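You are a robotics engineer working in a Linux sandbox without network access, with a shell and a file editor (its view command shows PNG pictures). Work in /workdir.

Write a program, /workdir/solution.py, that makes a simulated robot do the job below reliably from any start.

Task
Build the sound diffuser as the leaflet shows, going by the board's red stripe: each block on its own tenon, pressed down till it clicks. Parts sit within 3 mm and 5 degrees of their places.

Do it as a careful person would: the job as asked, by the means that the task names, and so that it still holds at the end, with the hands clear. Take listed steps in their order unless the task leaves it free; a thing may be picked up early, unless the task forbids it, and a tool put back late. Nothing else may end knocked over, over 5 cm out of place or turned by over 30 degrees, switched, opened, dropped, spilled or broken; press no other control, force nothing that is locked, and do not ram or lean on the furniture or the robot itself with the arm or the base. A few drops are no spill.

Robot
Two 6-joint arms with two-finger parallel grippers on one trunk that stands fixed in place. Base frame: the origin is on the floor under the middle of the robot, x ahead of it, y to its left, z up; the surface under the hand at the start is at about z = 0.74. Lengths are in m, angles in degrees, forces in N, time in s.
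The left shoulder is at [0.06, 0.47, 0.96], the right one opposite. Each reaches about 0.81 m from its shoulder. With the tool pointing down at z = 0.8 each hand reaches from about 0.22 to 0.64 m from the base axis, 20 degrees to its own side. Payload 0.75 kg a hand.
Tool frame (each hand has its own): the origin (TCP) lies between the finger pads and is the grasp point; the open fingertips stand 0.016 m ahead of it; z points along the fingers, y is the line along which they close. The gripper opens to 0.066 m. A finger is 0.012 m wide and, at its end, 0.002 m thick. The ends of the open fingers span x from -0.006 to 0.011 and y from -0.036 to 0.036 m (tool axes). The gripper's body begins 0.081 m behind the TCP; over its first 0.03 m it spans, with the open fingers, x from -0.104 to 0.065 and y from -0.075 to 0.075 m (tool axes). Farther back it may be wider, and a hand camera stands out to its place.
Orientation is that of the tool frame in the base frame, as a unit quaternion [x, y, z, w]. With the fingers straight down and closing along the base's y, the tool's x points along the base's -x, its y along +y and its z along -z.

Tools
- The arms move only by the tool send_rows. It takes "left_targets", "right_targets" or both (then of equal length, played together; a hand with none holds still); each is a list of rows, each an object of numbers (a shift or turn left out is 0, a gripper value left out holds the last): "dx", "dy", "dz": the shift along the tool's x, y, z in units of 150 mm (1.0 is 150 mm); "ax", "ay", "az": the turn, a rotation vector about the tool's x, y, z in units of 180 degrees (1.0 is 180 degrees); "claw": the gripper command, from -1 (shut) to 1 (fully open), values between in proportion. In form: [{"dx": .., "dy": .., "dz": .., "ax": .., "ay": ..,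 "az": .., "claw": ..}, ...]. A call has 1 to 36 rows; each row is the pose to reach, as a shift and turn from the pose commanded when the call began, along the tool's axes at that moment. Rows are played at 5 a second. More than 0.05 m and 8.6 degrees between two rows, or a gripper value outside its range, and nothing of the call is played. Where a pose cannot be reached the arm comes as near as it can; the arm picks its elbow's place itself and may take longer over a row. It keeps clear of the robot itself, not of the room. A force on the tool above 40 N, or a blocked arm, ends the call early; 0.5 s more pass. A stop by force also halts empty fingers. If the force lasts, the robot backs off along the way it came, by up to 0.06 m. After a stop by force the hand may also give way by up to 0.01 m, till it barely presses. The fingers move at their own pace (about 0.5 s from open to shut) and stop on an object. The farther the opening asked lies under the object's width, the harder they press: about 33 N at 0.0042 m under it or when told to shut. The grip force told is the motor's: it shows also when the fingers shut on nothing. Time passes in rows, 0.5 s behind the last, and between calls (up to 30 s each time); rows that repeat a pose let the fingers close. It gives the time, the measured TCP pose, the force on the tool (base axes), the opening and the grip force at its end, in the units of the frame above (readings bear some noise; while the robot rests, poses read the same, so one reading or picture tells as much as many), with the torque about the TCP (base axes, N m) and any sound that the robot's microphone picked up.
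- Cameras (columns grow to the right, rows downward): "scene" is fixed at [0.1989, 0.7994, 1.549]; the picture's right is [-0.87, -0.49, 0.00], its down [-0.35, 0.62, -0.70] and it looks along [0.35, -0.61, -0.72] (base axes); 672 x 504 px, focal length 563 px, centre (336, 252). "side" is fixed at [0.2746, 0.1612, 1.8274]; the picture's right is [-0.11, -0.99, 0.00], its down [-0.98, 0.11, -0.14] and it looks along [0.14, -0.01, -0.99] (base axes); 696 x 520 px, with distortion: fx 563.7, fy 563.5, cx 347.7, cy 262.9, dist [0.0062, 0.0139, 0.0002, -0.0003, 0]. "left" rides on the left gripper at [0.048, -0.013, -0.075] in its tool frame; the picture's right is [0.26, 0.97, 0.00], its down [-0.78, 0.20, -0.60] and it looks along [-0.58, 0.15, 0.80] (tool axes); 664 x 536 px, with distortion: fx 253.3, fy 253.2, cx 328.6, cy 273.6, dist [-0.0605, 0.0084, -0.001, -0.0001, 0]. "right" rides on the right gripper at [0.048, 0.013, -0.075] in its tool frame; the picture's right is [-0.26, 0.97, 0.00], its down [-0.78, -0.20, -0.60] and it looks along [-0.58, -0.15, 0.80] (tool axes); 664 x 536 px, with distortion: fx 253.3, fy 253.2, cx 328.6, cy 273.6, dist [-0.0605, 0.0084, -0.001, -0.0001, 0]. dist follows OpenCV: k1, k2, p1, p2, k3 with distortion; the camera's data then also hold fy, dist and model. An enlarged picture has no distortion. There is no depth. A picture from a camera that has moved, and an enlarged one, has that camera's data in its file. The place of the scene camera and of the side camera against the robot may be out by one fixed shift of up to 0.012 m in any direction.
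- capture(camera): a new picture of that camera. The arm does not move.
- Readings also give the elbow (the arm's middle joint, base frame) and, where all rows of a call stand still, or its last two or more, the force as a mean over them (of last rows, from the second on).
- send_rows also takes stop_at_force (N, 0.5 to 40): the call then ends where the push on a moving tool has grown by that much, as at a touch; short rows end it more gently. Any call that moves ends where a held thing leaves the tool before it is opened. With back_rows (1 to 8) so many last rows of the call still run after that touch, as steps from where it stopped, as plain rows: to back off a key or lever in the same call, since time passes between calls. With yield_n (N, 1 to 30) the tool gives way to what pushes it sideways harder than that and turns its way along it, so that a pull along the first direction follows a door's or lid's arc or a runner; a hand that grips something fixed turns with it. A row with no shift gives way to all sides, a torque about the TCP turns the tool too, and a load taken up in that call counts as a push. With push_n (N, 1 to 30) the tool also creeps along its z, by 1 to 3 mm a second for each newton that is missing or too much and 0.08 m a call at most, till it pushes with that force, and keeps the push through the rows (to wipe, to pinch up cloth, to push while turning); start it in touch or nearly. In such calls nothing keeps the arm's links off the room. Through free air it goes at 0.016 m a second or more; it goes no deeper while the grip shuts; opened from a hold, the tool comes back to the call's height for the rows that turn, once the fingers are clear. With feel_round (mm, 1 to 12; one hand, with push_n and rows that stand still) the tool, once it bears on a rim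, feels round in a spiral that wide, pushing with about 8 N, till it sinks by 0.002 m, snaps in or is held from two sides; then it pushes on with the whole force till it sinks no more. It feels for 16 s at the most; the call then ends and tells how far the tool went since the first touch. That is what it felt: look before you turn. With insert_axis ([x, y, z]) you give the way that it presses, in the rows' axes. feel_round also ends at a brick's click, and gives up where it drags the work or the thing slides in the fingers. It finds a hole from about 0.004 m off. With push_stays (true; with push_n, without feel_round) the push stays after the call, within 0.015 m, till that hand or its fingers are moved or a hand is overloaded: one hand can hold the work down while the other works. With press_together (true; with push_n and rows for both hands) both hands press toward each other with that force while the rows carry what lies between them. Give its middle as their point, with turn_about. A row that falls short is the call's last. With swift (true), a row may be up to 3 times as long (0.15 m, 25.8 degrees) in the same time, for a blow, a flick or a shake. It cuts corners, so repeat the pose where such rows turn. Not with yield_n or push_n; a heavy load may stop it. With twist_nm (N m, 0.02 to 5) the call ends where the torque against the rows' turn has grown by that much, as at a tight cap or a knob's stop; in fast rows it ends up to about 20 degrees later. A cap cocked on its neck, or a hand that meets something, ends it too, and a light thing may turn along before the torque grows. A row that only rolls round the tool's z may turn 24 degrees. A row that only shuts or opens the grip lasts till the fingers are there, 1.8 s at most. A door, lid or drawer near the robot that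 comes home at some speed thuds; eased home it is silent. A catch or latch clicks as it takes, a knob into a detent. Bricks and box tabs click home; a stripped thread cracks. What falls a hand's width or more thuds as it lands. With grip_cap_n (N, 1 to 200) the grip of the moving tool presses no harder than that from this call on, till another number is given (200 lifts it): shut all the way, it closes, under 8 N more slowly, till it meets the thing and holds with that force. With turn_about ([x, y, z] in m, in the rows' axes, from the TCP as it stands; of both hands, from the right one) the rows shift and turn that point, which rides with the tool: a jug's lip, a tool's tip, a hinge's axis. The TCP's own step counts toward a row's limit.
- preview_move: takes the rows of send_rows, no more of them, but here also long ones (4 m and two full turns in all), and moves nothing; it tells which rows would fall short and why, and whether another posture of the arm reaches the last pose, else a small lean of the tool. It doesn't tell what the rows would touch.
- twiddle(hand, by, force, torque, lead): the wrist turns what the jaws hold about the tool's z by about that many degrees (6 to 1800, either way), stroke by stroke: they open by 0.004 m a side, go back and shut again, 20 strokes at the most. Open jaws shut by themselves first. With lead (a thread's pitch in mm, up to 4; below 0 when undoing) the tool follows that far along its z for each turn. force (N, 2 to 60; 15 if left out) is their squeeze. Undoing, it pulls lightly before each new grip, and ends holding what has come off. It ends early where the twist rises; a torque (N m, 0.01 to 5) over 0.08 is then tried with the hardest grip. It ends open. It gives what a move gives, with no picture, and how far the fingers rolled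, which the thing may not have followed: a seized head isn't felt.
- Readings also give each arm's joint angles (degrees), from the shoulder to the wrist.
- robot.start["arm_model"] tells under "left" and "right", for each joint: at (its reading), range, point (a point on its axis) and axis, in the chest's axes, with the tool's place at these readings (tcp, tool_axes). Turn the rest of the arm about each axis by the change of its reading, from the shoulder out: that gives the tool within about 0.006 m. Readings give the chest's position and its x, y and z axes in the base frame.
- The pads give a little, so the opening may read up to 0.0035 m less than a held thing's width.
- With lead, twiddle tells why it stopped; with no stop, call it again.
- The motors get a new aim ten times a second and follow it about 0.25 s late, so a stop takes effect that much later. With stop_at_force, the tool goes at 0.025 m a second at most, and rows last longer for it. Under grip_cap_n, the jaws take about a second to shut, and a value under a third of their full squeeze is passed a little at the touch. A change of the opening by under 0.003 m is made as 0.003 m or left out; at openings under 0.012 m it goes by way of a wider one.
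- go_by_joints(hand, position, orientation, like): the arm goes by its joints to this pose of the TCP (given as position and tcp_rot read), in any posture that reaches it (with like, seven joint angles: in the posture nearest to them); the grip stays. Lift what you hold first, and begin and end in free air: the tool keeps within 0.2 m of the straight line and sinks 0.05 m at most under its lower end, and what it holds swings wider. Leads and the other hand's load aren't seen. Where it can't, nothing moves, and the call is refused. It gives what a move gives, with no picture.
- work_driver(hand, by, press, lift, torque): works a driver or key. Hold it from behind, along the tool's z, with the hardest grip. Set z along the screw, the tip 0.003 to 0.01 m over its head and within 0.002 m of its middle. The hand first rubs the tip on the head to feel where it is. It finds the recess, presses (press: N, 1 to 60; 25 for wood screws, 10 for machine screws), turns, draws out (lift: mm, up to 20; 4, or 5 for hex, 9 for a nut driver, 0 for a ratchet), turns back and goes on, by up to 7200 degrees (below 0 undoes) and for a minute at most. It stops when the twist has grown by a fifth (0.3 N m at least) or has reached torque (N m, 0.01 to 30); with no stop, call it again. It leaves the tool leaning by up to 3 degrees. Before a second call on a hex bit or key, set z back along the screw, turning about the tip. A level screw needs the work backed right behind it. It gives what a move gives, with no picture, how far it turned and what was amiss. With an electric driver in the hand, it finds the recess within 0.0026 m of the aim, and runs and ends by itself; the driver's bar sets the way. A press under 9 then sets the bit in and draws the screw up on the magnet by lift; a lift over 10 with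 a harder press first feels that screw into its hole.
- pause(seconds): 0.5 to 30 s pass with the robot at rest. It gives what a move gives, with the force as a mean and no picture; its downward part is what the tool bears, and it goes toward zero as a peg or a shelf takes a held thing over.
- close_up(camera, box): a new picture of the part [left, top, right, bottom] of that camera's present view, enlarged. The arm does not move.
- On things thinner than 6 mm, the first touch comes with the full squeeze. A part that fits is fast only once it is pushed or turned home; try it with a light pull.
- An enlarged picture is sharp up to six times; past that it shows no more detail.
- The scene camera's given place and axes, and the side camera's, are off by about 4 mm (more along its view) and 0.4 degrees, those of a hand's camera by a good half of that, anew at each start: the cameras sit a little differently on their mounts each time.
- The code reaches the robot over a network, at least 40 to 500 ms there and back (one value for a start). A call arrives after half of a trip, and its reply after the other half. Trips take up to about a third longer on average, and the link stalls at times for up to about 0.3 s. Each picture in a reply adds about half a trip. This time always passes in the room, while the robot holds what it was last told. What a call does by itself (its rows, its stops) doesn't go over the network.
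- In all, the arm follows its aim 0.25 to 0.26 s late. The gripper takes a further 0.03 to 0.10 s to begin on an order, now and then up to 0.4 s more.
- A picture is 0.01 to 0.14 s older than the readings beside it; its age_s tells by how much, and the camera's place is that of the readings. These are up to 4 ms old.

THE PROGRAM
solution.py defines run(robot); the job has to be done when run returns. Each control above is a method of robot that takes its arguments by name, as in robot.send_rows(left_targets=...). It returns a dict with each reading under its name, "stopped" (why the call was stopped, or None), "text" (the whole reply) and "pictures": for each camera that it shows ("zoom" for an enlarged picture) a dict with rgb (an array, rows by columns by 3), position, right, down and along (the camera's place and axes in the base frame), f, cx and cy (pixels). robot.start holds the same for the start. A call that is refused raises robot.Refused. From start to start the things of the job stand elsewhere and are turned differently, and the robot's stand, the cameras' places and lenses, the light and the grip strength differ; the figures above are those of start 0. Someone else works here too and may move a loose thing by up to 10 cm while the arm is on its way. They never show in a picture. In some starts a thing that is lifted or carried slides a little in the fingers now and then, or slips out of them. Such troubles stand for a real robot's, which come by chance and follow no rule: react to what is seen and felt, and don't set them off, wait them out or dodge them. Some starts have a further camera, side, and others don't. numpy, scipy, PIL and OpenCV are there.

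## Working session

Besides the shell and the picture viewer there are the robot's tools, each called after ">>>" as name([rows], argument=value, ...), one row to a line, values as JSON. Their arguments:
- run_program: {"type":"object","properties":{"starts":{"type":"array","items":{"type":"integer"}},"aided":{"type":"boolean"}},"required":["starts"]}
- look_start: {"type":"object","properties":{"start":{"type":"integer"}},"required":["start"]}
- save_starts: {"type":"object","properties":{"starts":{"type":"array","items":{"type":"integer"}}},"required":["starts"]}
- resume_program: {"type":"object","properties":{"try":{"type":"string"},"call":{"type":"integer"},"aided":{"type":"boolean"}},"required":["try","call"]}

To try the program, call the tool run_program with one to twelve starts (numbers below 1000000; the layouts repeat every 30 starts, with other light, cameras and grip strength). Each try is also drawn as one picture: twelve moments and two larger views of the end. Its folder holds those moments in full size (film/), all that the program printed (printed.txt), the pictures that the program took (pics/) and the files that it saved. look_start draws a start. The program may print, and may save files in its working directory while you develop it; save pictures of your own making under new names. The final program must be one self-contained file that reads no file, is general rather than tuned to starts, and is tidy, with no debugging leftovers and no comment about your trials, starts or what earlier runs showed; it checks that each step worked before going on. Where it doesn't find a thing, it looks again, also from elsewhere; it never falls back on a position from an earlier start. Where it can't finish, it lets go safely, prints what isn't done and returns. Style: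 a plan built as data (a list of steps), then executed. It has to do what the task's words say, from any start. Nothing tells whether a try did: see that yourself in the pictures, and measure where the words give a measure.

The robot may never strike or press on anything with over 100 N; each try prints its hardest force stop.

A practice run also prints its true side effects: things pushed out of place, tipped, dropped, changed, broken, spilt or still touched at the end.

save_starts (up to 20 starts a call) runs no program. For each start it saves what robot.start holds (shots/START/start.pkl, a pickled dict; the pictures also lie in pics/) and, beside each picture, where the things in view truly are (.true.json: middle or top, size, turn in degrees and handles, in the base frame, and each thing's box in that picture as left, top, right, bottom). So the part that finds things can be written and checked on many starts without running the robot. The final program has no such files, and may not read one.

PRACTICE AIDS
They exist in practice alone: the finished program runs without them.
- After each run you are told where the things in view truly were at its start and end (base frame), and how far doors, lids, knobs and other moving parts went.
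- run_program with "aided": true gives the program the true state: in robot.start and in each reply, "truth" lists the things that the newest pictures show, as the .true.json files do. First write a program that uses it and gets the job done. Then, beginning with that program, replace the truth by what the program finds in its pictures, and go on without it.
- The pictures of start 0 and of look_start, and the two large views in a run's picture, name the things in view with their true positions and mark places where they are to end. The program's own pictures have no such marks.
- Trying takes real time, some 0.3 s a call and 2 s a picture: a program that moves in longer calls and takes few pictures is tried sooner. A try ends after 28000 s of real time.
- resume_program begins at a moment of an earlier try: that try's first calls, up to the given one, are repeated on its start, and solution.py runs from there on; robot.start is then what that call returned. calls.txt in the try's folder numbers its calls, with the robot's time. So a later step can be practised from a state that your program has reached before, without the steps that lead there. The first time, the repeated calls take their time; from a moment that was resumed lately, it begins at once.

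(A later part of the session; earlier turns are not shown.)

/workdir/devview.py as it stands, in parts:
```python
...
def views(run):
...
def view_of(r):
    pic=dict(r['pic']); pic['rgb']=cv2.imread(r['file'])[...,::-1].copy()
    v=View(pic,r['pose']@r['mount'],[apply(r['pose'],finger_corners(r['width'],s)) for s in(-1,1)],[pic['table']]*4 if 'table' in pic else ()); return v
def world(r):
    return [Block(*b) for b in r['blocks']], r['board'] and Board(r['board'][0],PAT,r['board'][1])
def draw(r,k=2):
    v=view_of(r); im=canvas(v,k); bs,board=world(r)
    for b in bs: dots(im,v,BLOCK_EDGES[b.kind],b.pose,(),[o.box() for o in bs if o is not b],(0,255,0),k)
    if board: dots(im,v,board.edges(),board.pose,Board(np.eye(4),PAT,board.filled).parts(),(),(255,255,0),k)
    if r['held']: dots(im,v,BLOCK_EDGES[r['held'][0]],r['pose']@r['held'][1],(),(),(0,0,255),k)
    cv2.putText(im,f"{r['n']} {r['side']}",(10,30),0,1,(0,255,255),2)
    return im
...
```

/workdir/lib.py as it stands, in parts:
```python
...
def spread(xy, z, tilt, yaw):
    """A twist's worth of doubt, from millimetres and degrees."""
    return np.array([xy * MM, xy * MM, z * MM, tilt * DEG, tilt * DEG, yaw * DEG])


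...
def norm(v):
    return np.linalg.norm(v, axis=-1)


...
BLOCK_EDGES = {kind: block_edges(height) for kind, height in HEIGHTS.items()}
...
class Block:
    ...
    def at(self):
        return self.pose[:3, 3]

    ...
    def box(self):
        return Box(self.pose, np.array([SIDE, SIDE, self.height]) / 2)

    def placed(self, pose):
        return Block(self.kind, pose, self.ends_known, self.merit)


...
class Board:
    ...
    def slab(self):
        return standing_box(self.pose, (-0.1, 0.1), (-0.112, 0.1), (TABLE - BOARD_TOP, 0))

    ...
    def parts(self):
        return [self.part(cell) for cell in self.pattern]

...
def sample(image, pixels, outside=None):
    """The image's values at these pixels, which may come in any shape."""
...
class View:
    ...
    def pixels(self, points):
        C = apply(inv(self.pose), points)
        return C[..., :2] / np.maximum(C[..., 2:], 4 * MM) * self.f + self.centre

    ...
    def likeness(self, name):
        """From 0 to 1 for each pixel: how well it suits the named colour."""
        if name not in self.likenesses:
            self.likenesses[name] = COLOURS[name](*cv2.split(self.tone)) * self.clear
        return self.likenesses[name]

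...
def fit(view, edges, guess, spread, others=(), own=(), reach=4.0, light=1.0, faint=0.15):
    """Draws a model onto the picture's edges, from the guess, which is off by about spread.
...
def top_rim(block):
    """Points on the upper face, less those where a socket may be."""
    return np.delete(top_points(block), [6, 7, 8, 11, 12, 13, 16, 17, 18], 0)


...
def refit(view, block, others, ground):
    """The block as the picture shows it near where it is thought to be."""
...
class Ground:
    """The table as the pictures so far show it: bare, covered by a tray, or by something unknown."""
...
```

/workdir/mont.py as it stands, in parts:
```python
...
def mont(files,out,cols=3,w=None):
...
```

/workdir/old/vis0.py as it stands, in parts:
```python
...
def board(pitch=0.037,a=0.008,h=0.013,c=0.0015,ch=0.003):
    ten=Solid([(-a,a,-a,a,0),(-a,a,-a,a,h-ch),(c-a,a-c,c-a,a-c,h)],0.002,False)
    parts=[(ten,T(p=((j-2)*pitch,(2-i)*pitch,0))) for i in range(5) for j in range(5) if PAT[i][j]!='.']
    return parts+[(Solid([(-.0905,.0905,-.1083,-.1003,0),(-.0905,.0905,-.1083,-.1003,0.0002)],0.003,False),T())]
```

>>> run_program(starts=[47,48,49,50,52,53,54,55,56,57,58,59], aided=true)

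```text
start 47: the program ran to its end; ended at 447 s after 305 calls; force stops 0; side effects: none; picture: runs/021_start47/film.png
truly, at the start (base frame, m): diffuser board middle [0.515, 0.222, 0.756], turned -83.0 degrees; low block middle [0.451, 0.57, 0.756], turned -92.0 degrees; low block middle [0.451, 0.017, 0.756], turned -87.0 degrees; low block middle [0.448, 0.496, 0.756], turned -92.0 degrees; low block middle [0.454, -0.055, 0.756], turned -87.0 degrees; low block middle [0.445, 0.424, 0.756], turned -92.0 degrees; short block middle [0.459, -0.107, 0.761], turned 105.0 degrees; short block middle [0.518, 0.566, 0.768], turned -92.0 degrees; short block middle [0.518, 0.018, 0.768], turned -87.0 degrees; short block middle [0.515, 0.495, 0.768], turned -92.0 degrees; medium block middle [0.521, -0.051, 0.78], turned -87.0 degrees; medium block middle [0.512, 0.423, 0.78], turned -92.0 degrees; medium block middle [0.525, -0.124, 0.78], turned -87.0 degrees; medium block middle [0.585, 0.563, 0.78], turned -92.0 degrees; medium block middle [0.584, 0.021, 0.78], turned -87.0 degrees; tall block middle [0.582, 0.493, 0.792], turned -92.0 degrees
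truly, at the end (base frame, m): diffuser board middle [0.361, 0.229, 0.756], turned -84.0 degrees; low block middle [0.449, 0.165, 0.774], turned -84.0 degrees; low block middle [0.32, 0.035, 0.752], turned 0.0 degrees; low block middle [0.395, 0.308, 0.774], turned -84.0 degrees; low block middle [0.334, 0.189, 0.774], turned -174.0 degrees; low block middle [0.363, 0.267, 0.774], turned -174.0 degrees; short block middle [0.459, -0.107, 0.761], turned 107.0 degrees; short block middle [0.518, 0.566, 0.768], turned -92.0 degrees; short block middle [0.518, 0.018, 0.768], turned -87.0 degrees; short block middle [0.515, 0.495, 0.768], turned -92.0 degrees; medium block middle [0.521, -0.051, 0.78], turned -87.0 degrees; medium block middle [0.512, 0.423, 0.78], turned -92.0 degrees; medium block middle [0.525, -0.124, 0.78], turned -87.0 degrees; medium block middle [0.584, 0.563, 0.78], turned -92.0 degrees; medium block middle [0.585, 0.021, 0.78], turned -87.0 degrees; tall block middle [0.582, 0.493, 0.792], turned -92.0 degrees
fit the cream block in row 4, column 4: the cream block is not where it was
fit the cream block in row 5, column 3: the cream block is not where it was
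fit the cream block in row 5, column 3: the cream block is not where it was
fit the cream block in row 5, column 3: the cream block is not where it was
fit the cream block in row 5, column 3: the cream block is not where it was
fit the cream block in row 5, column 3: the cream block is not where it was
fit the cream block in row 5, column 3: the cream block is not where it was

start 48: the program ran to its end; ended at 839 s after 631 calls; force stops 0; side effects: none; picture: runs/021_start48/film.png
truly, at the start (base frame, m): diffuser board middle [0.508, 0.212, 0.756], turned -88.0 degrees; low block middle [0.449, 0.556, 0.756], turned -86.0 degrees; low block middle [0.47, 0.027, 0.756], turned -90.0 degrees; low block middle [0.455, 0.481, 0.756], turned -86.0 degrees; low block middle [0.452, -0.066, 0.756], turned -172.0 degrees; low block middle [0.46, 0.41, 0.756], turned -86.0 degrees; short block middle [0.312, -0.064, 0.757], turned 140.0 degrees; short block middle [0.516, 0.56, 0.768], turned -86.0 degrees; short block middle [0.537, 0.025, 0.768], turned -90.0 degrees; short block middle [0.521, 0.489, 0.768], turned -86.0 degrees; medium block middle [0.537, -0.044, 0.78], turned -90.0 degrees; medium block middle [0.527, 0.417, 0.78], turned -86.0 degrees; medium block middle [0.537, -0.117, 0.78], turned -90.0 degrees; medium block middle [0.582, 0.564, 0.78], turned -86.0 degrees; medium block middle [0.604, 0.025, 0.78], turned -90.0 degrees; tall block middle [0.588, 0.494, 0.792], turned -86.0 degrees
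truly, at the end (base frame, m): diffuser board middle [0.363, 0.231, 0.756], turned -88.0 degrees; low block middle [0.445, 0.159, 0.774], turned -88.0 degrees; low block middle [0.333, 0.193, 0.774], turned -179.0 degrees; low block middle [0.404, 0.306, 0.774], turned -88.0 degrees; low block middle [0.295, 0.229, 0.774], turned -179.0 degrees; low block middle [0.368, 0.268, 0.774], turned -178.0 degrees; short block middle [0.367, 0.305, 0.786], turned 92.0 degrees; short block middle [0.443, 0.233, 0.786], turned -88.0 degrees; short block middle [0.294, 0.266, 0.786], turned 92.0 degrees; short block middle [0.408, 0.158, 0.786], turned -88.0 degrees; medium block middle [0.493, 0.204, 0.757], turned 5.0 degrees; medium block middle [0.441, 0.307, 0.798], turned -89.0 degrees; medium block middle [0.37, 0.194, 0.798], turned 2.0 degrees; medium block middle [0.406, 0.232, 0.798], turned -88.0 degrees; medium block middle [0.605, 0.026, 0.78], turned -91.0 degrees; tall block middle [0.206, 0.46, 0.757], turned 17.0 degrees
the fingers did not close on the orange block's flanks
dropped at 12

start 49: the program ran to its end; ended at 358 s after 246 calls; force stops 0; side effects: none; picture: runs/021_start49/film.png
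truly, at the start (base frame, m): diffuser board middle [0.551, 0.138, 0.756], turned 169.0 degrees; low block middle [0.455, 0.48, 0.756], turned -89.0 degrees; low block middle [0.458, -0.076, 0.756], turned -92.0 degrees; low block middle [0.457, 0.405, 0.756], turned -89.0 degrees; low block middle [0.455, -0.148, 0.756], turned -92.0 degrees; low block middle [0.459, 0.334, 0.756], turned -89.0 degrees; short block middle [0.44, -0.207, 0.761], turned -15.0 degrees; short block middle [0.522, 0.48, 0.768], turned -89.0 degrees; short block middle [0.525, -0.081, 0.768], turned -92.0 degrees; short block middle [0.524, 0.409, 0.768], turned -89.0 degrees; medium block middle [0.522, -0.15, 0.78], turned -92.0 degrees; medium block middle [0.526, 0.337, 0.78], turned -89.0 degrees; medium block middle [0.519, -0.223, 0.78], turned -92.0 degrees; medium block middle [0.589, 0.481, 0.78], turned -89.0 degrees; medium block middle [0.592, -0.084, 0.78], turned -92.0 degrees; tall block middle [0.591, 0.41, 0.792], turned -89.0 degrees
truly, at the end (base frame, m): diffuser board middle [0.307, 0.166, 0.756], turned 170.0 degrees; low block middle [0.286, -0.017, 0.752], turned 179.0 degrees; low block middle [0.458, -0.076, 0.756], turned -92.0 degrees; low block middle [0.457, 0.405, 0.756], turned -89.0 degrees; low block middle [0.455, -0.148, 0.756], turned -92.0 degrees; low block middle [0.459, 0.334, 0.756], turned -89.0 degrees; short block middle [0.44, -0.207, 0.761], turned -15.0 degrees; short block middle [0.522, 0.48, 0.768], turned -89.0 degrees; short block middle [0.525, -0.081, 0.768], turned -92.0 degrees; short block middle [0.524, 0.409, 0.768], turned -89.0 degrees; medium block middle [0.522, -0.15, 0.78], turned -92.0 degrees; medium block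 middle [0.526, 0.337, 0.78], turned -89.0 degrees; medium block middle [0.519, -0.223, 0.78], turned -92.0 degrees; medium block middle [0.589, 0.481, 0.78], turned -89.0 degrees; medium block middle [0.592, -0.084, 0.78], turned -92.0 degrees; tall block middle [0.591, 0.41, 0.792], turned -89.0 degrees
draw the board into reach: the board is not where it was
fit the cream block in row 1, column 5: the block cannot be lined up with its tenon
fit the cream block in row 1, column 5: the cream block is not where it was
fit the cream block in row 1, column 5: the cream block is not where it was
fit the cream block in row 1, column 5: the cream block is not where it was
fit the cream block in row 1, column 5: the cream block is not where it was
fit the cream block in row 1, column 5: the cream block is not where it was

start 50: the program ran to its end; ended at 649 s after 409 calls; force stops 0; side effects: none; picture: runs/021_start50/film.png
truly, at the start (base frame, m): diffuser board middle [0.569, 0.235, 0.756], turned -97.0 degrees; low block middle [0.442, 0.573, 0.756], turned -85.0 degrees; low block middle [0.47, 0.027, 0.756], turned -90.0 degrees; low block middle [0.449, 0.499, 0.756], turned -85.0 degrees; low block middle [0.37, -0.041, 0.752], turned -126.0 degrees; low block middle [0.455, 0.428, 0.756], turned -85.0 degrees; short block middle [0.334, -0.157, 0.757], turned -88.0 degrees; short block middle [0.509, 0.578, 0.768], turned -85.0 degrees; short block middle [0.537, 0.025, 0.768], turned -90.0 degrees; short block middle [0.515, 0.508, 0.768], turned -85.0 degrees; medium block middle [0.537, -0.044, 0.78], turned -90.0 degrees; medium block middle [0.522, 0.436, 0.78], turned -85.0 degrees; medium block middle [0.537, -0.117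, 0.78], turned -90.0 degrees; medium block middle [0.575, 0.584, 0.78], turned -85.0 degrees; medium block middle [0.604, 0.025, 0.78], turned -90.0 degrees; tall block middle [0.582, 0.514, 0.792], turned -85.0 degrees
truly, at the end (base frame, m): diffuser board middle [0.353, 0.234, 0.756], turned -97.0 degrees; low block middle [0.424, 0.151, 0.774], turned -97.0 degrees; low block middle [0.286, 0.241, 0.774], turned 174.0 degrees; low block middle [0.404, 0.302, 0.774], turned -96.0 degrees; low block middle [0.318, 0.2, 0.774], turned 173.0 degrees; low block middle [0.363, 0.27, 0.774], turned -97.0 degrees; short block middle [0.382, 0.159, 0.834], turned 84.0 degrees; short block middle [0.433, 0.225, 0.786], turned -96.0 degrees; short block middle [0.378, 0.212, 0.785], turned 51.0 degrees; short block middle [0.388, 0.155, 0.786], turned -97.0 degrees; medium block middle [0.537, -0.044, 0.78], turned -90.0 degrees; medium block middle [0.52, 0.439, 0.78], turned -85.0 degrees; medium block middle [0.537, -0.117, 0.78], turned -90.0 degrees; medium block middle [0.576, 0.584, 0.78], turned -85.0 degrees; medium block middle [0.604, 0.025, 0.78], turned -90.0 degrees; tall block middle [0.582, 0.514, 0.792], turned -85.0 degrees
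stopped in row 4 (left hand): the held thing left the tool; the commanded pose is now the measured one
dropped at 7

start 52: the program ran to its end; ended at 902 s after 657 calls; force stops 1, the hardest at 40 N; side effects: none; picture: runs/021_start52/film.png
truly, at the start (base frame, m): diffuser board middle [0.554, 0.191, 0.756], turned -93.0 degrees; low block middle [0.47, 0.528, 0.756], turned -90.0 degrees; low block middle [0.47, -0.023, 0.756], turned -90.0 degrees; low block middle [0.47, 0.453, 0.756], turned -90.0 degrees; low block middle [0.466, -0.145, 0.756], turned 10.0 degrees; low block middle [0.47, 0.382, 0.756], turned -90.0 degrees; short block middle [0.301, -0.164, 0.757], turned 160.0 degrees; short block middle [0.537, 0.527, 0.768], turned -90.0 degrees; short block middle [0.537, -0.025, 0.768], turned -90.0 degrees; short block middle [0.537, 0.456, 0.768], turned -90.0 degrees; medium block middle [0.537, -0.094, 0.78], turned -90.0 degrees; medium block middle [0.537, 0.383, 0.78], turned -90.0 degrees; medium block middle [0.537, -0.167, 0.78], turned -90.0 degrees; medium block middle [0.604, 0.526, 0.78], turned -90.0 degrees; medium block middle [0.604, -0.025, 0.78], turned -90.0 degrees; tall block middle [0.604, 0.456, 0.792], turned -90.0 degrees
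truly, at the end (base frame, m): diffuser board middle [0.351, 0.212, 0.756], turned -93.0 degrees; low block middle [0.427, 0.134, 0.774], turned -93.0 degrees; low block middle [0.283, 0.216, 0.774], turned -94.0 degrees; low block middle [0.398, 0.284, 0.774], turned -93.0 degrees; low block middle [0.318, 0.177, 0.774], turned -3.0 degrees; low block middle [0.359, 0.249, 0.774], turned -93.0 degrees; short block middle [0.361, 0.286, 0.786], turned 87.0 degrees; short block middle [0.431, 0.208, 0.786], turned -93.0 degrees; short block middle [0.285, 0.253, 0.786], turned -3.0 degrees; short block middle [0.39, 0.136, 0.786], turned -94.0 degrees; medium block middle [0.344, 0.216, 0.797], turned 87.0 degrees; medium block middle [0.435, 0.282, 0.798], turned -93.0 degrees; medium block middle [0.211, 0.152, 0.776], turned 108.0 degrees; medium block middle [0.394, 0.21, 0.798], turned 177.0 degrees; medium block middle [0.401, 0.136, 0.846], turned 87.0 degrees; tall block middle [0.604, 0.456, 0.792], turned -90.0 degrees
fit the teal block in row 1, column 3: the teal block is not where it was
fit the teal block in row 3, column 1: stopped in row 4 (right hand): the force on the tool passed its limit at 40 N (the readings are from after the stop); the commanded pose is now the measured one
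dropped at 11

start 53: the program ran to its end; ended at 684 s after 484 calls; force stops 0; side effects: none; picture: runs/021_start53/film.png
truly, at the start (base frame, m): diffuser board middle [0.535, 0.129, 0.756], turned -102.0 degrees; low block middle [0.461, 0.485, 0.756], turned -92.0 degrees; low block middle [0.47, -0.073, 0.756], turned -90.0 degrees; low block middle [0.457, 0.41, 0.756], turned -92.0 degrees; low block middle [0.47, -0.145, 0.756], turned -90.0 degrees; low block middle [0.454, 0.339, 0.756], turned -92.0 degrees; short block middle [0.343, -0.188, 0.757], turned -14.0 degrees; short block middle [0.527, 0.48, 0.768], turned -92.0 degrees; short block middle [0.537, -0.075, 0.768], turned -90.0 degrees; short block middle [0.524, 0.41, 0.768], turned -92.0 degrees; medium block middle [0.537, -0.144, 0.78], turned -90.0 degrees; medium block middle [0.521, 0.337, 0.78], turned -92.0 degrees; medium block middle [0.537, -0.217, 0.78], turned -90.0 degrees; medium block middle [0.594, 0.477, 0.78], turned -92.0 degrees; medium block middle [0.604, -0.075, 0.78], turned -90.0 degrees; tall block middle [0.591, 0.407, 0.792], turned -92.0 degrees
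truly, at the end (base frame, m): diffuser board middle [0.335, 0.181, 0.756], turned -100.0 degrees; low block middle [0.4, 0.094, 0.774], turned -100.0 degrees; low block middle [0.298, 0.15, 0.774], turned -11.0 degrees; low block middle [0.39, 0.246, 0.774], turned -100.0 degrees; low block middle [0.268, 0.192, 0.774], turned -99.0 degrees; low block middle [0.347, 0.216, 0.774], turned -100.0 degrees; short block middle [0.321, 0.264, 0.779], turned 164.0 degrees; short block middle [0.413, 0.166, 0.786], turned -100.0 degrees; short block middle [0.199, 0.027, 0.757], turned -21.0 degrees; short block middle [0.364, 0.1, 0.786], turned -100.0 degrees; medium block middle [0.537, -0.144, 0.78], turned -90.0 degrees; medium block middle [0.569, 0.192, 0.757], turned 93.0 degrees; medium block middle [0.537, -0.217, 0.78], turned -90.0 degrees; medium block middle [0.594, 0.477, 0.78], turned -92.0 degrees; medium block middle [0.604, -0.075, 0.78], turned -90.0 degrees; tall block middle [0.591, 0.407, 0.792], turned -92.0 degrees
fit the cream block in row 3, column 2: the cream block is not where it was
dropped at 7

start 54: the program ran to its end; ended at 475 s after 300 calls; force stops 0; side effects: none; picture: runs/021_start54/film.png
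truly, at the start (base frame, m): diffuser board middle [0.545, 0.233, 0.756], turned -88.0 degrees; low block middle [0.459, 0.586, 0.756], turned -90.0 degrees; low block middle [0.47, 0.027, 0.756], turned -90.0 degrees; low block middle [0.459, 0.511, 0.756], turned -90.0 degrees; low block middle [0.466, -0.068, 0.756], turned 90.0 degrees; low block middle [0.458, 0.44, 0.756], turned -90.0 degrees; short block middle [0.332, -0.125, 0.757], turned -64.0 degrees; short block middle [0.526, 0.584, 0.768], turned -90.0 degrees; short block middle [0.537, 0.025, 0.768], turned -90.0 degrees; short block middle [0.526, 0.513, 0.768], turned -90.0 degrees; medium block middle [0.537, -0.044, 0.78], turned -90.0 degrees; medium block middle [0.525, 0.441, 0.78], turned -90.0 degrees; medium block middle [0.537, -0.117, 0.78], turned -90.0 degrees; medium block middle [0.593, 0.584, 0.78], turned -90.0 degrees; medium block middle [0.604, 0.025, 0.78], turned -90.0 degrees; tall block middle [0.593, 0.513, 0.792], turned -90.0 degrees
truly, at the end (base frame, m): diffuser board middle [0.351, 0.226, 0.756], turned -88.0 degrees; low block middle [0.435, 0.155, 0.774], turned -88.0 degrees; low block middle [0.322, 0.188, 0.774], turned 2.0 degrees; low block middle [0.391, 0.302, 0.774], turned -87.0 degrees; low block middle [0.32, 0.171, 0.798], turned 92.0 degrees; low block middle [0.356, 0.263, 0.774], turned -178.0 degrees; short block middle [0.332, -0.125, 0.757], turned -64.0 degrees; short block middle [0.38, 0.17, 0.795], turned 32.0 degrees; short block middle [0.537, 0.025, 0.768], turned -90.0 degrees; short block middle [0.262, 0.25, 0.787], turned 5.0 degrees; medium block middle [0.537, -0.044, 0.78], turned -90.0 degrees; medium block middle [0.525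, 0.441, 0.78], turned -90.0 degrees; medium block middle [0.537, -0.117, 0.78], turned -90.0 degrees; medium block middle [0.593, 0.584, 0.78], turned -90.0 degrees; medium block middle [0.604, 0.025, 0.78], turned -90.0 degrees; tall block middle [0.592, 0.513, 0.792], turned -90.0 degrees
dropped at 4

start 55: the program ran to its end; ended at 1137 s after 810 calls; force stops 0; side effects: none; picture: runs/021_start55/film.png
truly, at the start (base frame, m): diffuser board middle [0.52, 0.121, 0.756], turned -178.0 degrees; low block middle [0.453, 0.455, 0.756], turned -89.0 degrees; low block middle [0.47, -0.073, 0.756], turned -90.0 degrees; low block middle [0.454, 0.38, 0.756], turned -89.0 degrees; low block middle [0.47, -0.145, 0.756], turned -90.0 degrees; low block middle [0.455, 0.309, 0.756], turned -89.0 degrees; short block middle [0.309, -0.178, 0.757], turned 76.0 degrees; short block middle [0.52, 0.454, 0.768], turned -89.0 degrees; short block middle [0.537, -0.075, 0.768], turned -90.0 degrees; short block middle [0.521, 0.383, 0.768], turned -89.0 degrees; medium block middle [0.537, -0.144, 0.78], turned -90.0 degrees; medium block middle [0.522, 0.311, 0.78], turned -89.0 degrees; medium block middle [0.537, -0.217, 0.78], turned -90.0 degrees; medium block middle [0.587, 0.455, 0.78], turned -89.0 degrees; medium block middle [0.604, -0.075, 0.78], turned -90.0 degrees; tall block middle [0.588, 0.384, 0.792], turned -89.0 degrees
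truly, at the end (base frame, m): diffuser board middle [0.301, 0.148, 0.756], turned -178.0 degrees; low block middle [0.376, 0.108, 0.774], turned -178.0 degrees; low block middle [0.263, 0.178, 0.774], turned -89.0 degrees; low block middle [0.229, 0.066, 0.774], turned -178.0 degrees; low block middle [0.299, 0.216, 0.774], turned -178.0 degrees; low block middle [0.338, 0.144, 0.774], turned -88.0 degrees; short block middle [0.375, 0.145, 0.786], turned 2.0 degrees; short block middle [0.303, 0.069, 0.786], turned -179.0 degrees; short block middle [0.336, 0.218, 0.786], turned -89.0 degrees; short block middle [0.228, 0.103, 0.786], turned -179.0 degrees; medium block middle [0.264, 0.141, 0.798], turned -88.0 degrees; medium block middle [0.377, 0.071, 0.798], turned -178.0 degrees; medium block middle [0.337, 0.181, 0.798], turned 2.0 degrees; medium block middle [0.302, 0.106, 0.798], turned -178.0 degrees; medium block middle [0.225, 0.214, 0.798], turned 1.0 degrees; tall block middle [0.266, 0.067, 0.81], turned -88.0 degrees
fit the black block in row 1, column 4: stopped in row 4 (left hand): the held thing left the tool; the commanded pose is now the measured one
the black block is not where it was
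stopped in row 1 (left hand): the held thing left the tool; the commanded pose is now the measured one
dropped at 16

start 56: the program ran to its end; ended at 416 s after 243 calls; force stops 0; side effects: none; picture: runs/021_start56/film.png
truly, at the start (base frame, m): diffuser board middle [0.507, 0.22, 0.756], turned -81.0 degrees; low block middle [0.44, 0.57, 0.756], turned -89.0 degrees; low block middle [0.47, 0.027, 0.756], turned -90.0 degrees; low block middle [0.442, 0.495, 0.756], turned -89.0 degrees; low block middle [0.452, -0.046, 0.756], turned 170.0 degrees; low block middle [0.443, 0.424, 0.756], turned -89.0 degrees; short block middle [0.371, -0.072, 0.757], turned -93.0 degrees; short block middle [0.507, 0.57, 0.768], turned -89.0 degrees; short block middle [0.537, 0.025, 0.768], turned -90.0 degrees; short block middle [0.509, 0.499, 0.768], turned -89.0 degrees; medium block middle [0.537, -0.044, 0.78], turned -90.0 degrees; medium block middle [0.51, 0.427, 0.78], turned -89.0 degrees; medium block middle [0.537, -0.117, 0.78], turned -90.0 degrees; medium block middle [0.574, 0.571, 0.78], turned -89.0 degrees; medium block middle [0.604, 0.025, 0.78], turned -90.0 degrees; tall block middle [0.576, 0.501, 0.792], turned -89.0 degrees
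truly, at the end (base frame, m): diffuser board middle [0.361, 0.228, 0.756], turned -81.0 degrees; low block middle [0.451, 0.167, 0.774], turned -81.0 degrees; low block middle [0.275, 0.164, 0.774], turned -82.0 degrees; low block middle [0.393, 0.308, 0.774], turned -82.0 degrees; low block middle [0.554, 0.271, 0.752], turned -100.0 degrees; low block middle [0.409, 0.203, 0.779], turned -127.0 degrees; short block middle [0.371, -0.072, 0.757], turned -93.0 degrees; short block middle [0.507, 0.57, 0.768], turned -89.0 degrees; short block middle [0.537, 0.025, 0.768], turned -90.0 degrees; short block middle [0.509, 0.499, 0.768], turned -89.0 degrees; medium block middle [0.537, -0.044, 0.78], turned -90.0 degrees; medium block middle [0.51, 0.427, 0.78], turned -89.0 degrees; medium block middle [0.537, -0.117, 0.78], turned -90.0 degrees; medium block middle [0.574, 0.571, 0.78], turned -89.0 degrees; medium block middle [0.604, 0.025, 0.78], turned -90.0 degrees; tall block middle [0.576, 0.501, 0.792], turned -89.0 degrees
dropped at 2

start 57: the program ran to its end; ended at 1136 s after 769 calls; force stops 0; side effects: none; picture: runs/021_start57/film.png
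truly, at the start (base frame, m): diffuser board middle [0.534, 0.212, 0.756], turned -90.0 degrees; low block middle [0.441, 0.561, 0.756], turned -83.0 degrees; low block middle [0.47, 0.027, 0.756], turned -90.0 degrees; low block middle [0.45, 0.487, 0.756], turned -83.0 degrees; low block middle [0.353, -0.071, 0.752], turned 179.0 degrees; low block middle [0.458, 0.416, 0.756], turned -83.0 degrees; short block middle [0.258, -0.062, 0.757], turned -174.0 degrees; short block middle [0.508, 0.568, 0.768], turned -83.0 degrees; short block middle [0.537, 0.025, 0.768], turned -90.0 degrees; short block middle [0.516, 0.497, 0.768], turned -83.0 degrees; medium block middle [0.537, -0.044, 0.78], turned -90.0 degrees; medium block middle [0.524, 0.425, 0.78], turned -83.0 degrees; medium block middle [0.537, -0.117, 0.78], turned -90.0 degrees; medium block middle [0.574, 0.575, 0.78], turned -83.0 degrees; medium block middle [0.604, 0.025, 0.78], turned -90.0 degrees; tall block middle [0.582, 0.505, 0.792], turned -83.0 degrees
truly, at the end (base frame, m): diffuser board middle [0.357, 0.232, 0.756], turned -90.0 degrees; low block middle [0.401, 0.305, 0.774], turned -90.0 degrees; low block middle [0.289, 0.232, 0.774], turned 0.0 degrees; low block middle [0.437, 0.157, 0.774], turned -90.0 degrees; low block middle [0.326, 0.195, 0.774], turned -91.0 degrees; low block middle [0.364, 0.268, 0.774], turned -90.0 degrees; short block middle [0.364, 0.305, 0.786], turned 90.0 degrees; short block middle [0.437, 0.231, 0.786], turned -90.0 degrees; short block middle [0.29, 0.269, 0.786], turned 90.0 degrees; short block middle [0.4, 0.157, 0.786], turned -90.0 degrees; medium block middle [0.327, 0.269, 0.798], turned -91.0 degrees; medium block middle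 [0.438, 0.305, 0.798], turned -90.0 degrees; medium block middle [0.363, 0.194, 0.798], turned 0.0 degrees; medium block middle [0.4, 0.231, 0.798], turned 180.0 degrees; medium block middle [0.289, 0.158, 0.798], turned 89.0 degrees; tall block middle [0.505, 0.33, 0.765], turned 97.0 degrees
fit the orange block in row 5, column 5: the fingers did not close on the orange block's flanks
dropped at 14

start 58: the program ran to its end; ended at 907 s after 691 calls; force stops 0; side effects: none; picture: runs/021_start58/film.png
truly, at the start (base frame, m): diffuser board middle [0.572, 0.132, 0.756], turned -77.0 degrees; low block middle [0.44, 0.476, 0.756], turned -85.0 degrees; low block middle [0.47, -0.073, 0.756], turned -90.0 degrees; low block middle [0.446, 0.401, 0.756], turned -85.0 degrees; low block middle [0.447, -0.162, 0.756], turned -169.0 degrees; low block middle [0.453, 0.331, 0.756], turned -85.0 degrees; short block middle [0.297, -0.154, 0.757], turned 135.0 degrees; short block middle [0.506, 0.481, 0.768], turned -85.0 degrees; short block middle [0.537, -0.075, 0.768], turned -90.0 degrees; short block middle [0.513, 0.41, 0.768], turned -85.0 degrees; medium block middle [0.537, -0.144, 0.78], turned -90.0 degrees; medium block middle [0.52, 0.338, 0.78], turned -85.0 degrees; medium block middle [0.537, -0.217, 0.78], turned -90.0 degrees; medium block middle [0.573, 0.486, 0.78], turned -85.0 degrees; medium block middle [0.604, -0.075, 0.78], turned -90.0 degrees; tall block middle [0.58, 0.416, 0.792], turned -85.0 degrees
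truly, at the end (base frame, m): diffuser board middle [0.317, 0.165, 0.756], turned -73.0 degrees; low block middle [0.415, 0.117, 0.774], turned -73.0 degrees; low block middle [0.252, 0.146, 0.774], turned -73.0 degrees; low block middle [0.337, 0.248, 0.774], turned -73.0 degrees; low block middle [0.298, 0.121, 0.774], turned -163.0 degrees; low block middle [0.312, 0.202, 0.774], turned -163.0 degrees; short block middle [0.301, 0.238, 0.786], turned 17.0 degrees; short block middle [0.393, 0.188, 0.786], turned -163.0 degrees; short block middle [0.241, 0.181, 0.786], turned -74.0 degrees; short block middle [0.379, 0.106, 0.786], turned -73.0 degrees; medium block middle [0.33, 0.252, 0.821], turned 17.0 degrees; medium block middle [0.372, 0.259, 0.798], turned -73.0 degrees; medium block middle [0.295, -0.086, 0.757], turned 37.0 degrees; medium block middle [0.358, 0.177, 0.798], turned -163.0 degrees; medium block middle [0.604, -0.075, 0.78], turned -90.0 degrees; tall block middle [0.58, 0.417, 0.792], turned -85.0 degrees
dropped at 11

start 59: the program ran to its end; ended at 1019 s after 740 calls; force stops 0; side effects: diffuser black is still touched; picture: runs/021_start59/film.png
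truly, at the start (base frame, m): diffuser board middle [0.587, 0.126, 0.756], turned -96.0 degrees; low block middle [0.45, 0.469, 0.756], turned -85.0 degrees; low block middle [0.47, -0.073, 0.756], turned -90.0 degrees; low block middle [0.457, 0.394, 0.756], turned -85.0 degrees; low block middle [0.354, -0.216, 0.752], turned 65.0 degrees; low block middle [0.463, 0.324, 0.756], turned -85.0 degrees; short block middle [0.47, -0.217, 0.768], turned -90.0 degrees; short block middle [0.517, 0.473, 0.768], turned -85.0 degrees; short block middle [0.537, -0.075, 0.768], turned -90.0 degrees; short block middle [0.523, 0.403, 0.768], turned -85.0 degrees; medium block middle [0.537, -0.144, 0.78], turned -90.0 degrees; medium block middle [0.529, 0.331, 0.78], turned -85.0 degrees; medium block middle [0.537, -0.217, 0.78], turned -90.0 degrees; medium block middle [0.584, 0.479, 0.78], turned -85.0 degrees; medium block middle [0.604, -0.075, 0.78], turned -90.0 degrees; tall block middle [0.59, 0.409, 0.792], turned -85.0 degrees
truly, at the end (base frame, m): diffuser board middle [0.29, 0.177, 0.756], turned -95.0 degrees; low block middle [0.339, 0.247, 0.774], turned -95.0 degrees; low block middle [0.222, 0.183, 0.774], turned -95.0 degrees; low block middle [0.363, 0.096, 0.774], turned -95.0 degrees; low block middle [0.256, 0.143, 0.774], turned -5.0 degrees; low block middle [0.299, 0.213, 0.774], turned 175.0 degrees; short block middle [0.302, 0.25, 0.786], turned -5.0 degrees; short block middle [0.37, 0.17, 0.786], turned -95.0 degrees; short block middle [0.225, 0.22, 0.786], turned -95.0 degrees; short block middle [0.326, 0.099, 0.786], turned -95.0 degrees; medium block middle [0.293, 0.139, 0.798], turned -5.0 degrees; medium block middle [0.376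, 0.243, 0.798], turned -95.0 degrees; medium block middle [0.262, 0.216, 0.798], turned -95.0 degrees; medium block middle [0.333, 0.173, 0.798], turned 175.0 degrees; medium block middle [0.216, 0.109, 0.798], turned -6.0 degrees; tall block middle [0.421, 0.046, 0.757], turned 59.0 degrees
dropped at 14
```

```bash
cd /workdir && grep -v '^ *bear' runs/021_start47/log.txt | tail -32 | cut -c1-220; echo; grep -v '^ *bear' runs/021_start49/log.txt | tail -22 | cut -c1-220
```

```text
   move l [[313.6, 30.3, 837.0] y89.5 t180.0] off[-0.0, 1.4, 0.1, 0.3, -0.0, 0.0] F[-9.0, 18.0, 2.0] w66.0 #289
     find_blocks -> () 
    note_blocks -> v291 cream1 teal4 orange5 black5 
   move l [[314.4, 32.2, 793.7] y89.9 t179.7] off[-0.3, 0.2, -0.1, 0.3, -0.2, -0.0] F[3.0, -6.0, 5.0] w66.0 #292
   !! pick the cream block is not where it was
  !! fit_block the cream block is not where it was
 recover() #293 t430
  move l [[313.8, 32.7, 823.8] y89.9 t179.8] off[-0.0, -0.3, -0.3, 0.1, 0.0, -0.1] F[-2.0, 4.0, -9.0] w66.0 #294
  check_board() #294 t432
   move l [[358.4, 246.9, 1012.2] y141.1 t180.0] off[1.3, 0.8, 0.0, 0.1, -0.2, 0.1] F[-1.0, 0.0, -9.0] w66.0 #295
    follow_board -> <Fit [[360.8, 227.7, 761.7] y-84.0 t0.3] sup0.84 seen1725> 
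     find_blocks -> () 
    note_blocks -> v296 cream0 teal4 orange5 black5 
  take_stock([0.314, 0.033, 0.794]) #296 t435
   move l [[318.5, 51.7, 990.2] y120.1 t180.0] off[-0.6, 0.9, -0.6, 0.2, -0.1, 0.0] F[-10.0, 19.0, -7.0] w66.0 #297
     find_blocks -> (<cream [0.314, 0.034, 0.751] tilt0 m0.96 e0>) 
    note_blocks -> v298 cream1 teal4 orange5 black5 
  draw_board() #298 t438
   check_board() #298 t438
    move l [[358.4, 247.1, 1012.2] y141.2 t180.0] off[-0.7, 0.5, 0.5, 0.2, 0.1, -0.1] F[13.0, -11.0, 5.0] w66.0 #299
     follow_board -> <Fit [[361.2, 227.8, 761.9] y-84.0 t0.3] sup0.84 seen1720> 
      find_blocks -> () 
     note_blocks -> v300 cream1 teal4 orange5 black5 
 fit_block((4, 2)) #300 t441
  pick(<cream [0.314, 0.034, 0.752] tilt0 m0.96 e1>, <G left skew0 cost0.0>) #300 t441
   move l [[313.7, 30.5, 837.0] y89.5 t180.0] off[0.0, -1.0, -0.2, -0.0, -0.3, -0.3] F[-11.0, 19.0, 0.0] w66.0 #301
     find_blocks -> () 
    note_blocks -> v303 cream1 teal4 orange5 black5 
   move l [[314.7, 32.5, 793.8] y90.0 t179.7] off[0.9, 0.1, -0.1, 0.0, -0.1, -0.1] F[3.0, -5.0, 5.0] w66.0 #304
   !! pick the cream block is not where it was
  !! fit_block the cream block is not where it was
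 END 305 calls 446.9 s; real 426 cpu 39

    note_blocks -> v235 cream4 teal4 orange5 black5 
  take_stock([0.293, -0.017, 0.798]) #235 t338
   move l [[300.0, 469.8, 999.8] y180.0 t180.0] off[0.3, -2.1, -1.0, -1.2, -0.0, -0.0] F[11.0, -0.0, 4.0] w65.1 #236
   move r [[297.1, -37.2, 990.4] y-117.2 t180.0] off[-1.4, 0.5, 0.3, 0.1, -0.2, 0.2] F[-10.0, -19.0, -6.0] w65.9 #237
     find_blocks -> (<cream [0.292, -0.014, 0.752] tilt0 m0.93 e0>) 
    note_blocks -> v238 cream5 teal4 orange5 black5 
  draw_board() #238 t345
   check_board() #238 t345
    move r [[300.0, -470.2, 999.8] y180.0 t180.0] off[-0.8, 0.1, -1.3, -0.1, -0.1, 0.2] F[11.0, 2.0, 1.0] w65.9 #239
    move l [[315.3, 184.0, 1006.7] y129.8 t180.0] off[3.7, -2.1, 0.1, 0.1, 0.2, 0.7] F[-9.0, 10.0, -5.0] w65.1 #240
     follow_board -> <Fit [[313.2, 165.7, 762.3] y171.1 t0.6] sup0.82 seen1405> 
      find_blocks -> () 
     note_blocks -> v241 cream5 teal4 orange5 black5 
 fit_block((0, 4)) #241 t351
  pick(<cream [0.292, -0.014, 0.752] tilt0 m0.93 e1>, <G left skew0 cost0.2>) #241 t351
   move l [[292.0, -16.7, 837.0] y90.0 t180.0] off[-2.3, -2.2, -0.4, -0.2, -0.5, 0.1] F[-9.0, 21.0, 0.0] w65.1 #242
     find_blocks -> () 
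    note_blocks -> v244 cream5 teal4 orange5 black5 
   move l [[294.4, -16.3, 794.8] y90.1 t179.6] off[0.5, -0.4, -0.1, 0.0, -0.2, 0.4] F[3.0, -6.0, 4.0] w65.1 #245
   !! pick the cream block is not where it was
  !! fit_block the cream block is not where it was
 END 246 calls 357.3 s; real 341 cpu 38
```

```bash
cd /workdir && python3 - <<'EOF'
from devview import *
ims=[]
for run,ns in (('021_start47',(303,305)),('021_start49',(244,246))):
    V=views(run)
    for n in ns:
        r=V[n]; v=view_of(r); bs,board=world(r); b=min(bs,key=lambda b:norm(b.at-r['pose'][:3,3]))
        others=[o.box() for o in bs if o is not b]+[board.slab()]+board.parts()
        s=refit(v,b,others,Ground())
        f=fit(v,BLOCK_EDGES[b.kind],b.pose,spread(4,1.5,.4,5),others,reach=7,faint=.1)
        rim=top_rim(s); t=sample(v.tone,v.pixels(rim)); ar=sample(v.tone,v.pixels(rim+.8*(rim-rim.mean(0))))
        print(run,n,'merit',s.merit,'sup',f.support,'like',sample(v.likeness('cream'),v.pixels(rim)).mean(),np.median(t,0),np.median(ar,0),v.table,np.median(sample(v.rgb,v.pixels(rim)),0))
        ims.append(draw(r)[:800])
mont(ims,'/workdir/view/m.png',2,660)
EOF
```

```text
021_start47 303 merit 0.8057354688644409 sup 0.9038644810763556 like 1.0 [-0.09  0.41  0.06] [-0.24  0.01 -0.  ] [ 5.01 -0.07  0.04] [146. 136. 100.]
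021_start47 305 merit 0.0 sup 0.9007133687241655 like 0.9598147 [-0.37  0.44  0.07] [-0.34  0.01  0.  ] [ 4.95 -0.07  0.04] [101.5  93.   66. ]
021_start49 244 merit 0.3321871757507324 sup 0.8949869878360387 like 1.0 [-0.1   0.4   0.06] [-0.22  0.   -0.  ] [ 5.08 -0.13  0.03] [149.  142.5 108.5]
021_start49 246 merit 0.0 sup 0.8768402890267786 like 0.99716836 [-0.27  0.42  0.07] [-0.36  0.    0.  ] [ 5.05 -0.13  0.03] [123. 114.  86.]
```

View /workdir/view/m.png

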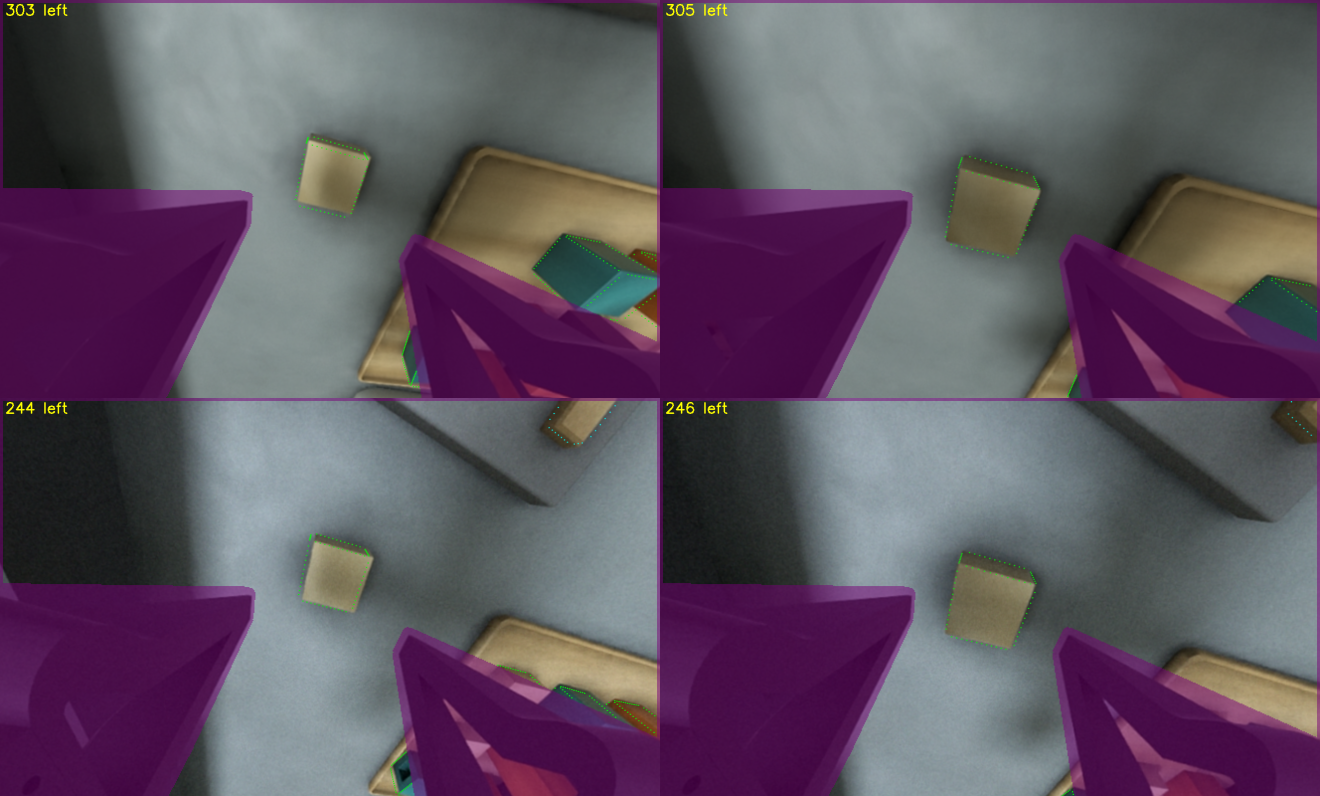

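```bash
cd /workdir && cat > t11.py <<'EOF'
from devview import *
import re
rows=[]
for d in sorted(glob.glob('runs/02[01]_*')):
    run=os.path.basename(d); V=views(run)
    for n,r in V.items():
        if r['held'] or not r['truth'] or r['pose'][2,3]>.86: continue
        bs,board=world(r)
        if not bs: continue
        b=min(bs,key=lambda b:norm(b.at-r['pose'][:3,3]))
        if b.kind!='cream' or norm((b.at-r['pose'][:3,3])[:2])>.04: continue
        there=any(t['name'].startswith('low') and norm(np.array(t['centre'])-b.at)<.012 for t in r['truth'])
        v=view_of(r); others=[o.box() for o in bs if o is not b]+[board.slab()]+board.parts()
        f=fit(v,BLOCK_EDGES[b.kind],b.pose,spread(4,1.5,.4,5),others,reach=7,faint=.1); s=b.placed(f.pose)
        rim=top_rim(s); t=sample(v.tone,v.pixels(rim))-sample(v.tone,v.pixels(rim+.8*(rim-rim.mean(0))))
        rows.append((there,f.support,sample(v.likeness('cream'),v.pixels(rim)).mean(),*np.median(t,0)[:2],np.median(t[:,0]+abs(t[:,1])),b.at[2],run,n))
for there in (True,False):
    print(there,len([r for r in rows if r[0]==there]))
    for r in sorted([r for r in rows if r[0]==there],key=lambda r:r[5])[:12]: print('  sup %.2f like %.2f dl %.2f dw %.2f c %.2f z %.3f %s %d'%r[1:])
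print('low support',sorted((round(r[1],2),r[7],r[8]) for r in rows if r[0])[:8])
EOF
python3 t11.py; grep -n -B12 -A3 "STOPPED" runs/021_start52/log.txt | cut -c1-200 | head -40; grep -n -B22 "cannot be lined" runs/021_start49/log.txt | cut -c1-200 | head -40
```

```text
True 317
  sup 0.75 like 0.98 dl 0.26 dw -0.06 c 0.31 z 0.756 021_start57 251
  sup 0.90 like 0.96 dl -0.11 dw 0.43 c 0.32 z 0.752 021_start47 281
  sup 0.77 like 0.99 dl 0.26 dw -0.07 c 0.33 z 0.756 021_start54 171
  sup 0.90 like 0.96 dl -0.09 dw 0.43 c 0.34 z 0.752 021_start47 305
  sup 0.90 like 0.96 dl -0.08 dw 0.43 c 0.34 z 0.752 021_start47 245
  sup 0.90 like 0.97 dl -0.07 dw 0.43 c 0.34 z 0.752 021_start47 269
  sup 0.72 like 1.00 dl 0.26 dw -0.09 c 0.35 z 0.756 020_start96 174
  sup 0.87 like 0.99 dl 0.29 dw -0.08 c 0.36 z 0.756 021_start57 249
  sup 0.84 like 1.00 dl 0.22 dw -0.12 c 0.38 z 0.756 020_start105 216
  sup 0.88 like 1.00 dl 0.29 dw -0.09 c 0.38 z 0.756 021_start54 169
  sup 0.69 like 1.00 dl 0.29 dw -0.09 c 0.39 z 0.756 020_start96 172
  sup 0.87 like 0.98 dl -0.04 dw 0.41 c 0.39 z 0.752 021_start49 218
False 5
  sup 0.07 like 0.58 dl -0.03 dw -0.01 c 0.01 z 0.756 021_start47 174
  sup 0.01 like 0.00 dl 0.01 dw -0.00 c 0.01 z 0.752 020_start101 217
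  sup 0.02 like 0.00 dl 0.01 dw -0.00 c 0.02 z 0.752 020_start100 195
  sup 0.05 like 0.84 dl 0.12 dw -0.04 c 0.17 z 0.756 021_start53 157
  sup 0.86 like 1.00 dl 0.46 dw -0.14 c 0.63 z 0.756 021_start50 92
low support [(0.62, '021_start48', 221), (0.63, '021_start48', 223), (0.64, '020_start93', 115), (0.64, '020_start93', 168), (0.64, '020_start93', 170), (0.65, '020_start93', 141), (0.65, '020_start96', 118), (0.66, '020_start93', 113)]
448-   move r [[307.5, -167.5, 796.3] y-45.0 t180.0] off[0.8, 1.2, 0.5, 0.4, -0.2, -0.0] F[0.0, 3.0, 4.0] w33.8 #339
449-    gauge -> [[4.0, -0.5, 13.9] y168.8 t89.2] before0.00 sup0.85 fits1 
450-   move r [[306.6, -167.4, 781.3] y-45.1 t179.2] off[-0.4, -0.8, -1.2, -0.1, 0.2, -0.1] F[-0.0, -1.0, 4.0] w33.8 #341
451-   move r [[306.6, -167.4, 767.3] y-45.1 t179.2] off[-0.3, -0.9, 2.8, -0.3, 0.2, -0.2] F[-4.0, -6.0, 12.0] w33.8 #342
452-   move r [[306.6, -167.4, 801.3] y-45.1 t179.2] off[-1.0, -1.4, -1.3, -0.3, 0.2, -0.1] F[-2.0, -2.0, -10.0] w64.9 #344
453-   plan_move -> (<G right skew0 cost2.8>, [[270.0, -10.0, 764.0] y150.0 t0.0]) 
454-  pick(<teal [0.31, -0.17, 0.758] tilt90 m0.85 e1>, <G right skew0 cost2.8>) #344 t435
455-   move r [[305.6, -168.8, 811.1] y-45.2 t179.2] off[-1.7, -1.6, -0.7, -0.3, 0.3, 0.1] F[-1.0, -1.0, -10.0] w64.9 #345
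456-   move r [[315.3, -175.3, 837.2] y135.0 t140.0] off[1.0, -0.4, 0.1, 0.2, -0.3, 0.1] F[3.0, 3.0, 3.0] w64.9 #346
457-     find_blocks -> () 
458-    note_blocks -> v348 cream0 teal2 orange5 black5 
459-   move r [[314.0, -177.6, 796.3] y135.1 t140.0] off[2.9, 2.2, 5.5, 0.2, -0.7, -0.1] F[2.0, -0.0, 14.0] w64.9 #349
460:   STOPPED stopped in row 4 (right hand): the force on the tool passed its limit at 40 N (the readings are from after the stop); the commanded pose is now the measured one #352
461-   move r [[313.9, -177.2, 767.5] y135.0 t140.0] off[13.5, 8.3, 31.2, 1.8, -3.5, -0.3] F[2.0, 2.0, -1.0] w64.9 #352
462-   !! pick stopped in row 4 (right hand): the force on the tool passed its limit at 40 N (the readings are from after the stop); the commanded pose is now the measured one
463-  !! fit_block stopped in row 4 (right hand): the force on the tool passed its limit at 40 N (the readings are from after the stop); the commanded pose is now the measured one
215-    bear 9 F [-3.0, 4.0, 5.0] z 797.4
216-    move l [[225.3, 97.7, 812.2] y81.0 t179.7] off[5.0, -10.0, 14.5, -2.4, -0.8, 0.2] F[-1.0, 4.0, -8.0] w34.4 #159
217-      gauge -> [[3.5, 0.7, 14.6] y-179.9 t179.8] before0.78 sup0.78 fits1 
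218-      follow_board -> <Fit [[311.6, 162.7, 762.0] y170.9 t0.5] sup0.79 seen975> 
219-     sight_seat -> ([[225.8, 98.1, 789.4] y81.0 t179.7], [ -4.85  11.18 -37.42   2.43   0.9   -0.15]) 
220-    move l [[225.8, 98.1, 810.4] y81.0 t179.7] off[2.6, -6.9, 9.3, -1.6, -0.5, -0.1] F[2.0, -3.0, 4.0] w34.4 #161
221-      gauge -> [[3.5, 0.7, 14.6] y-179.9 t179.8] before0.79 sup0.79 fits1 
222-      follow_board -> <Fit [[311.3, 162.3, 761.9] y170.9 t0.4] sup0.77 seen942> 
223-     sight_seat -> ([[225.3, 97.6, 789.2] y81.0 t179.8], [ -2.91   6.91 -30.44   1.49   0.39   0.09]) 
224-    move l [[225.3, 97.6, 810.2] y81.0 t179.8] off[2.7, -5.4, 6.9, -1.3, -0.3, -0.1] F[-0.0, 1.0, 4.0] w34.4 #163
225-      gauge -> [[3.5, 0.7, 14.6] y-179.9 t179.8] before0.78 sup0.78 fits1 
226-      follow_board -> <Fit [[311.2, 162.5, 761.7] y170.9 t0.4] sup0.77 seen950> 
227-     sight_seat -> ([[225.3, 97.9, 788.9] y81.0 t179.8], [ -2.33   5.82 -28.08   1.25   0.24   0.09]) 
228-    move l [[225.3, 97.9, 809.9] y81.0 t179.8] off[2.5, -5.3, 6.8, -1.2, -0.2, -0.0] F[2.0, -4.0, 5.0] w34.4 #165
229-      gauge -> [[3.5, 0.7, 14.6] y-179.9 t179.8] before0.77 sup0.77 fits1 
230-      follow_board -> <Fit [[311.3, 162.5, 761.7] y170.9 t0.4] sup0.78 seen962> 
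231-     sight_seat -> ([[225.3, 97.9, 789.0] y81.0 t179.8], [ -2.1    5.4  -27.7    1.19   0.22   0.1 ]) 
232-    move l [[225.3, 97.9, 810.0] y81.0 t179.8] off[2.2, -4.8, 6.6, -1.2, -0.2, -0.0] F[1.0, -3.0, 4.0] w34.4 #167
233-      gauge -> [[3.5, 0.7, 14.6] y-179.9 t179.8] before0.78 sup0.78 fits1 
234-      follow_board -> <Fit [[311.4, 162.3, 761.9] y170.9 t0.4] sup0.78 seen961> 
235-     sight_seat -> ([[225.4, 97.8, 789.2] y81.0 t179.8], [ -1.94   4.97 -27.19   1.12   0.24   0.1 ]) 
236-    move l [[225.4, 97.8, 810.2] y81.0 t179.8] off[1.5, -3.7, 6.0, -0.9, -0.1, -0.1] F[1.0, -2.0, 2.0] w34.4 #169
237:    !! pass_edge the block cannot be lined up with its tenon
238:   !! seat_block the block cannot be lined up with its tenon
239:  !! fit_block the block cannot be lined up with its tenon
```

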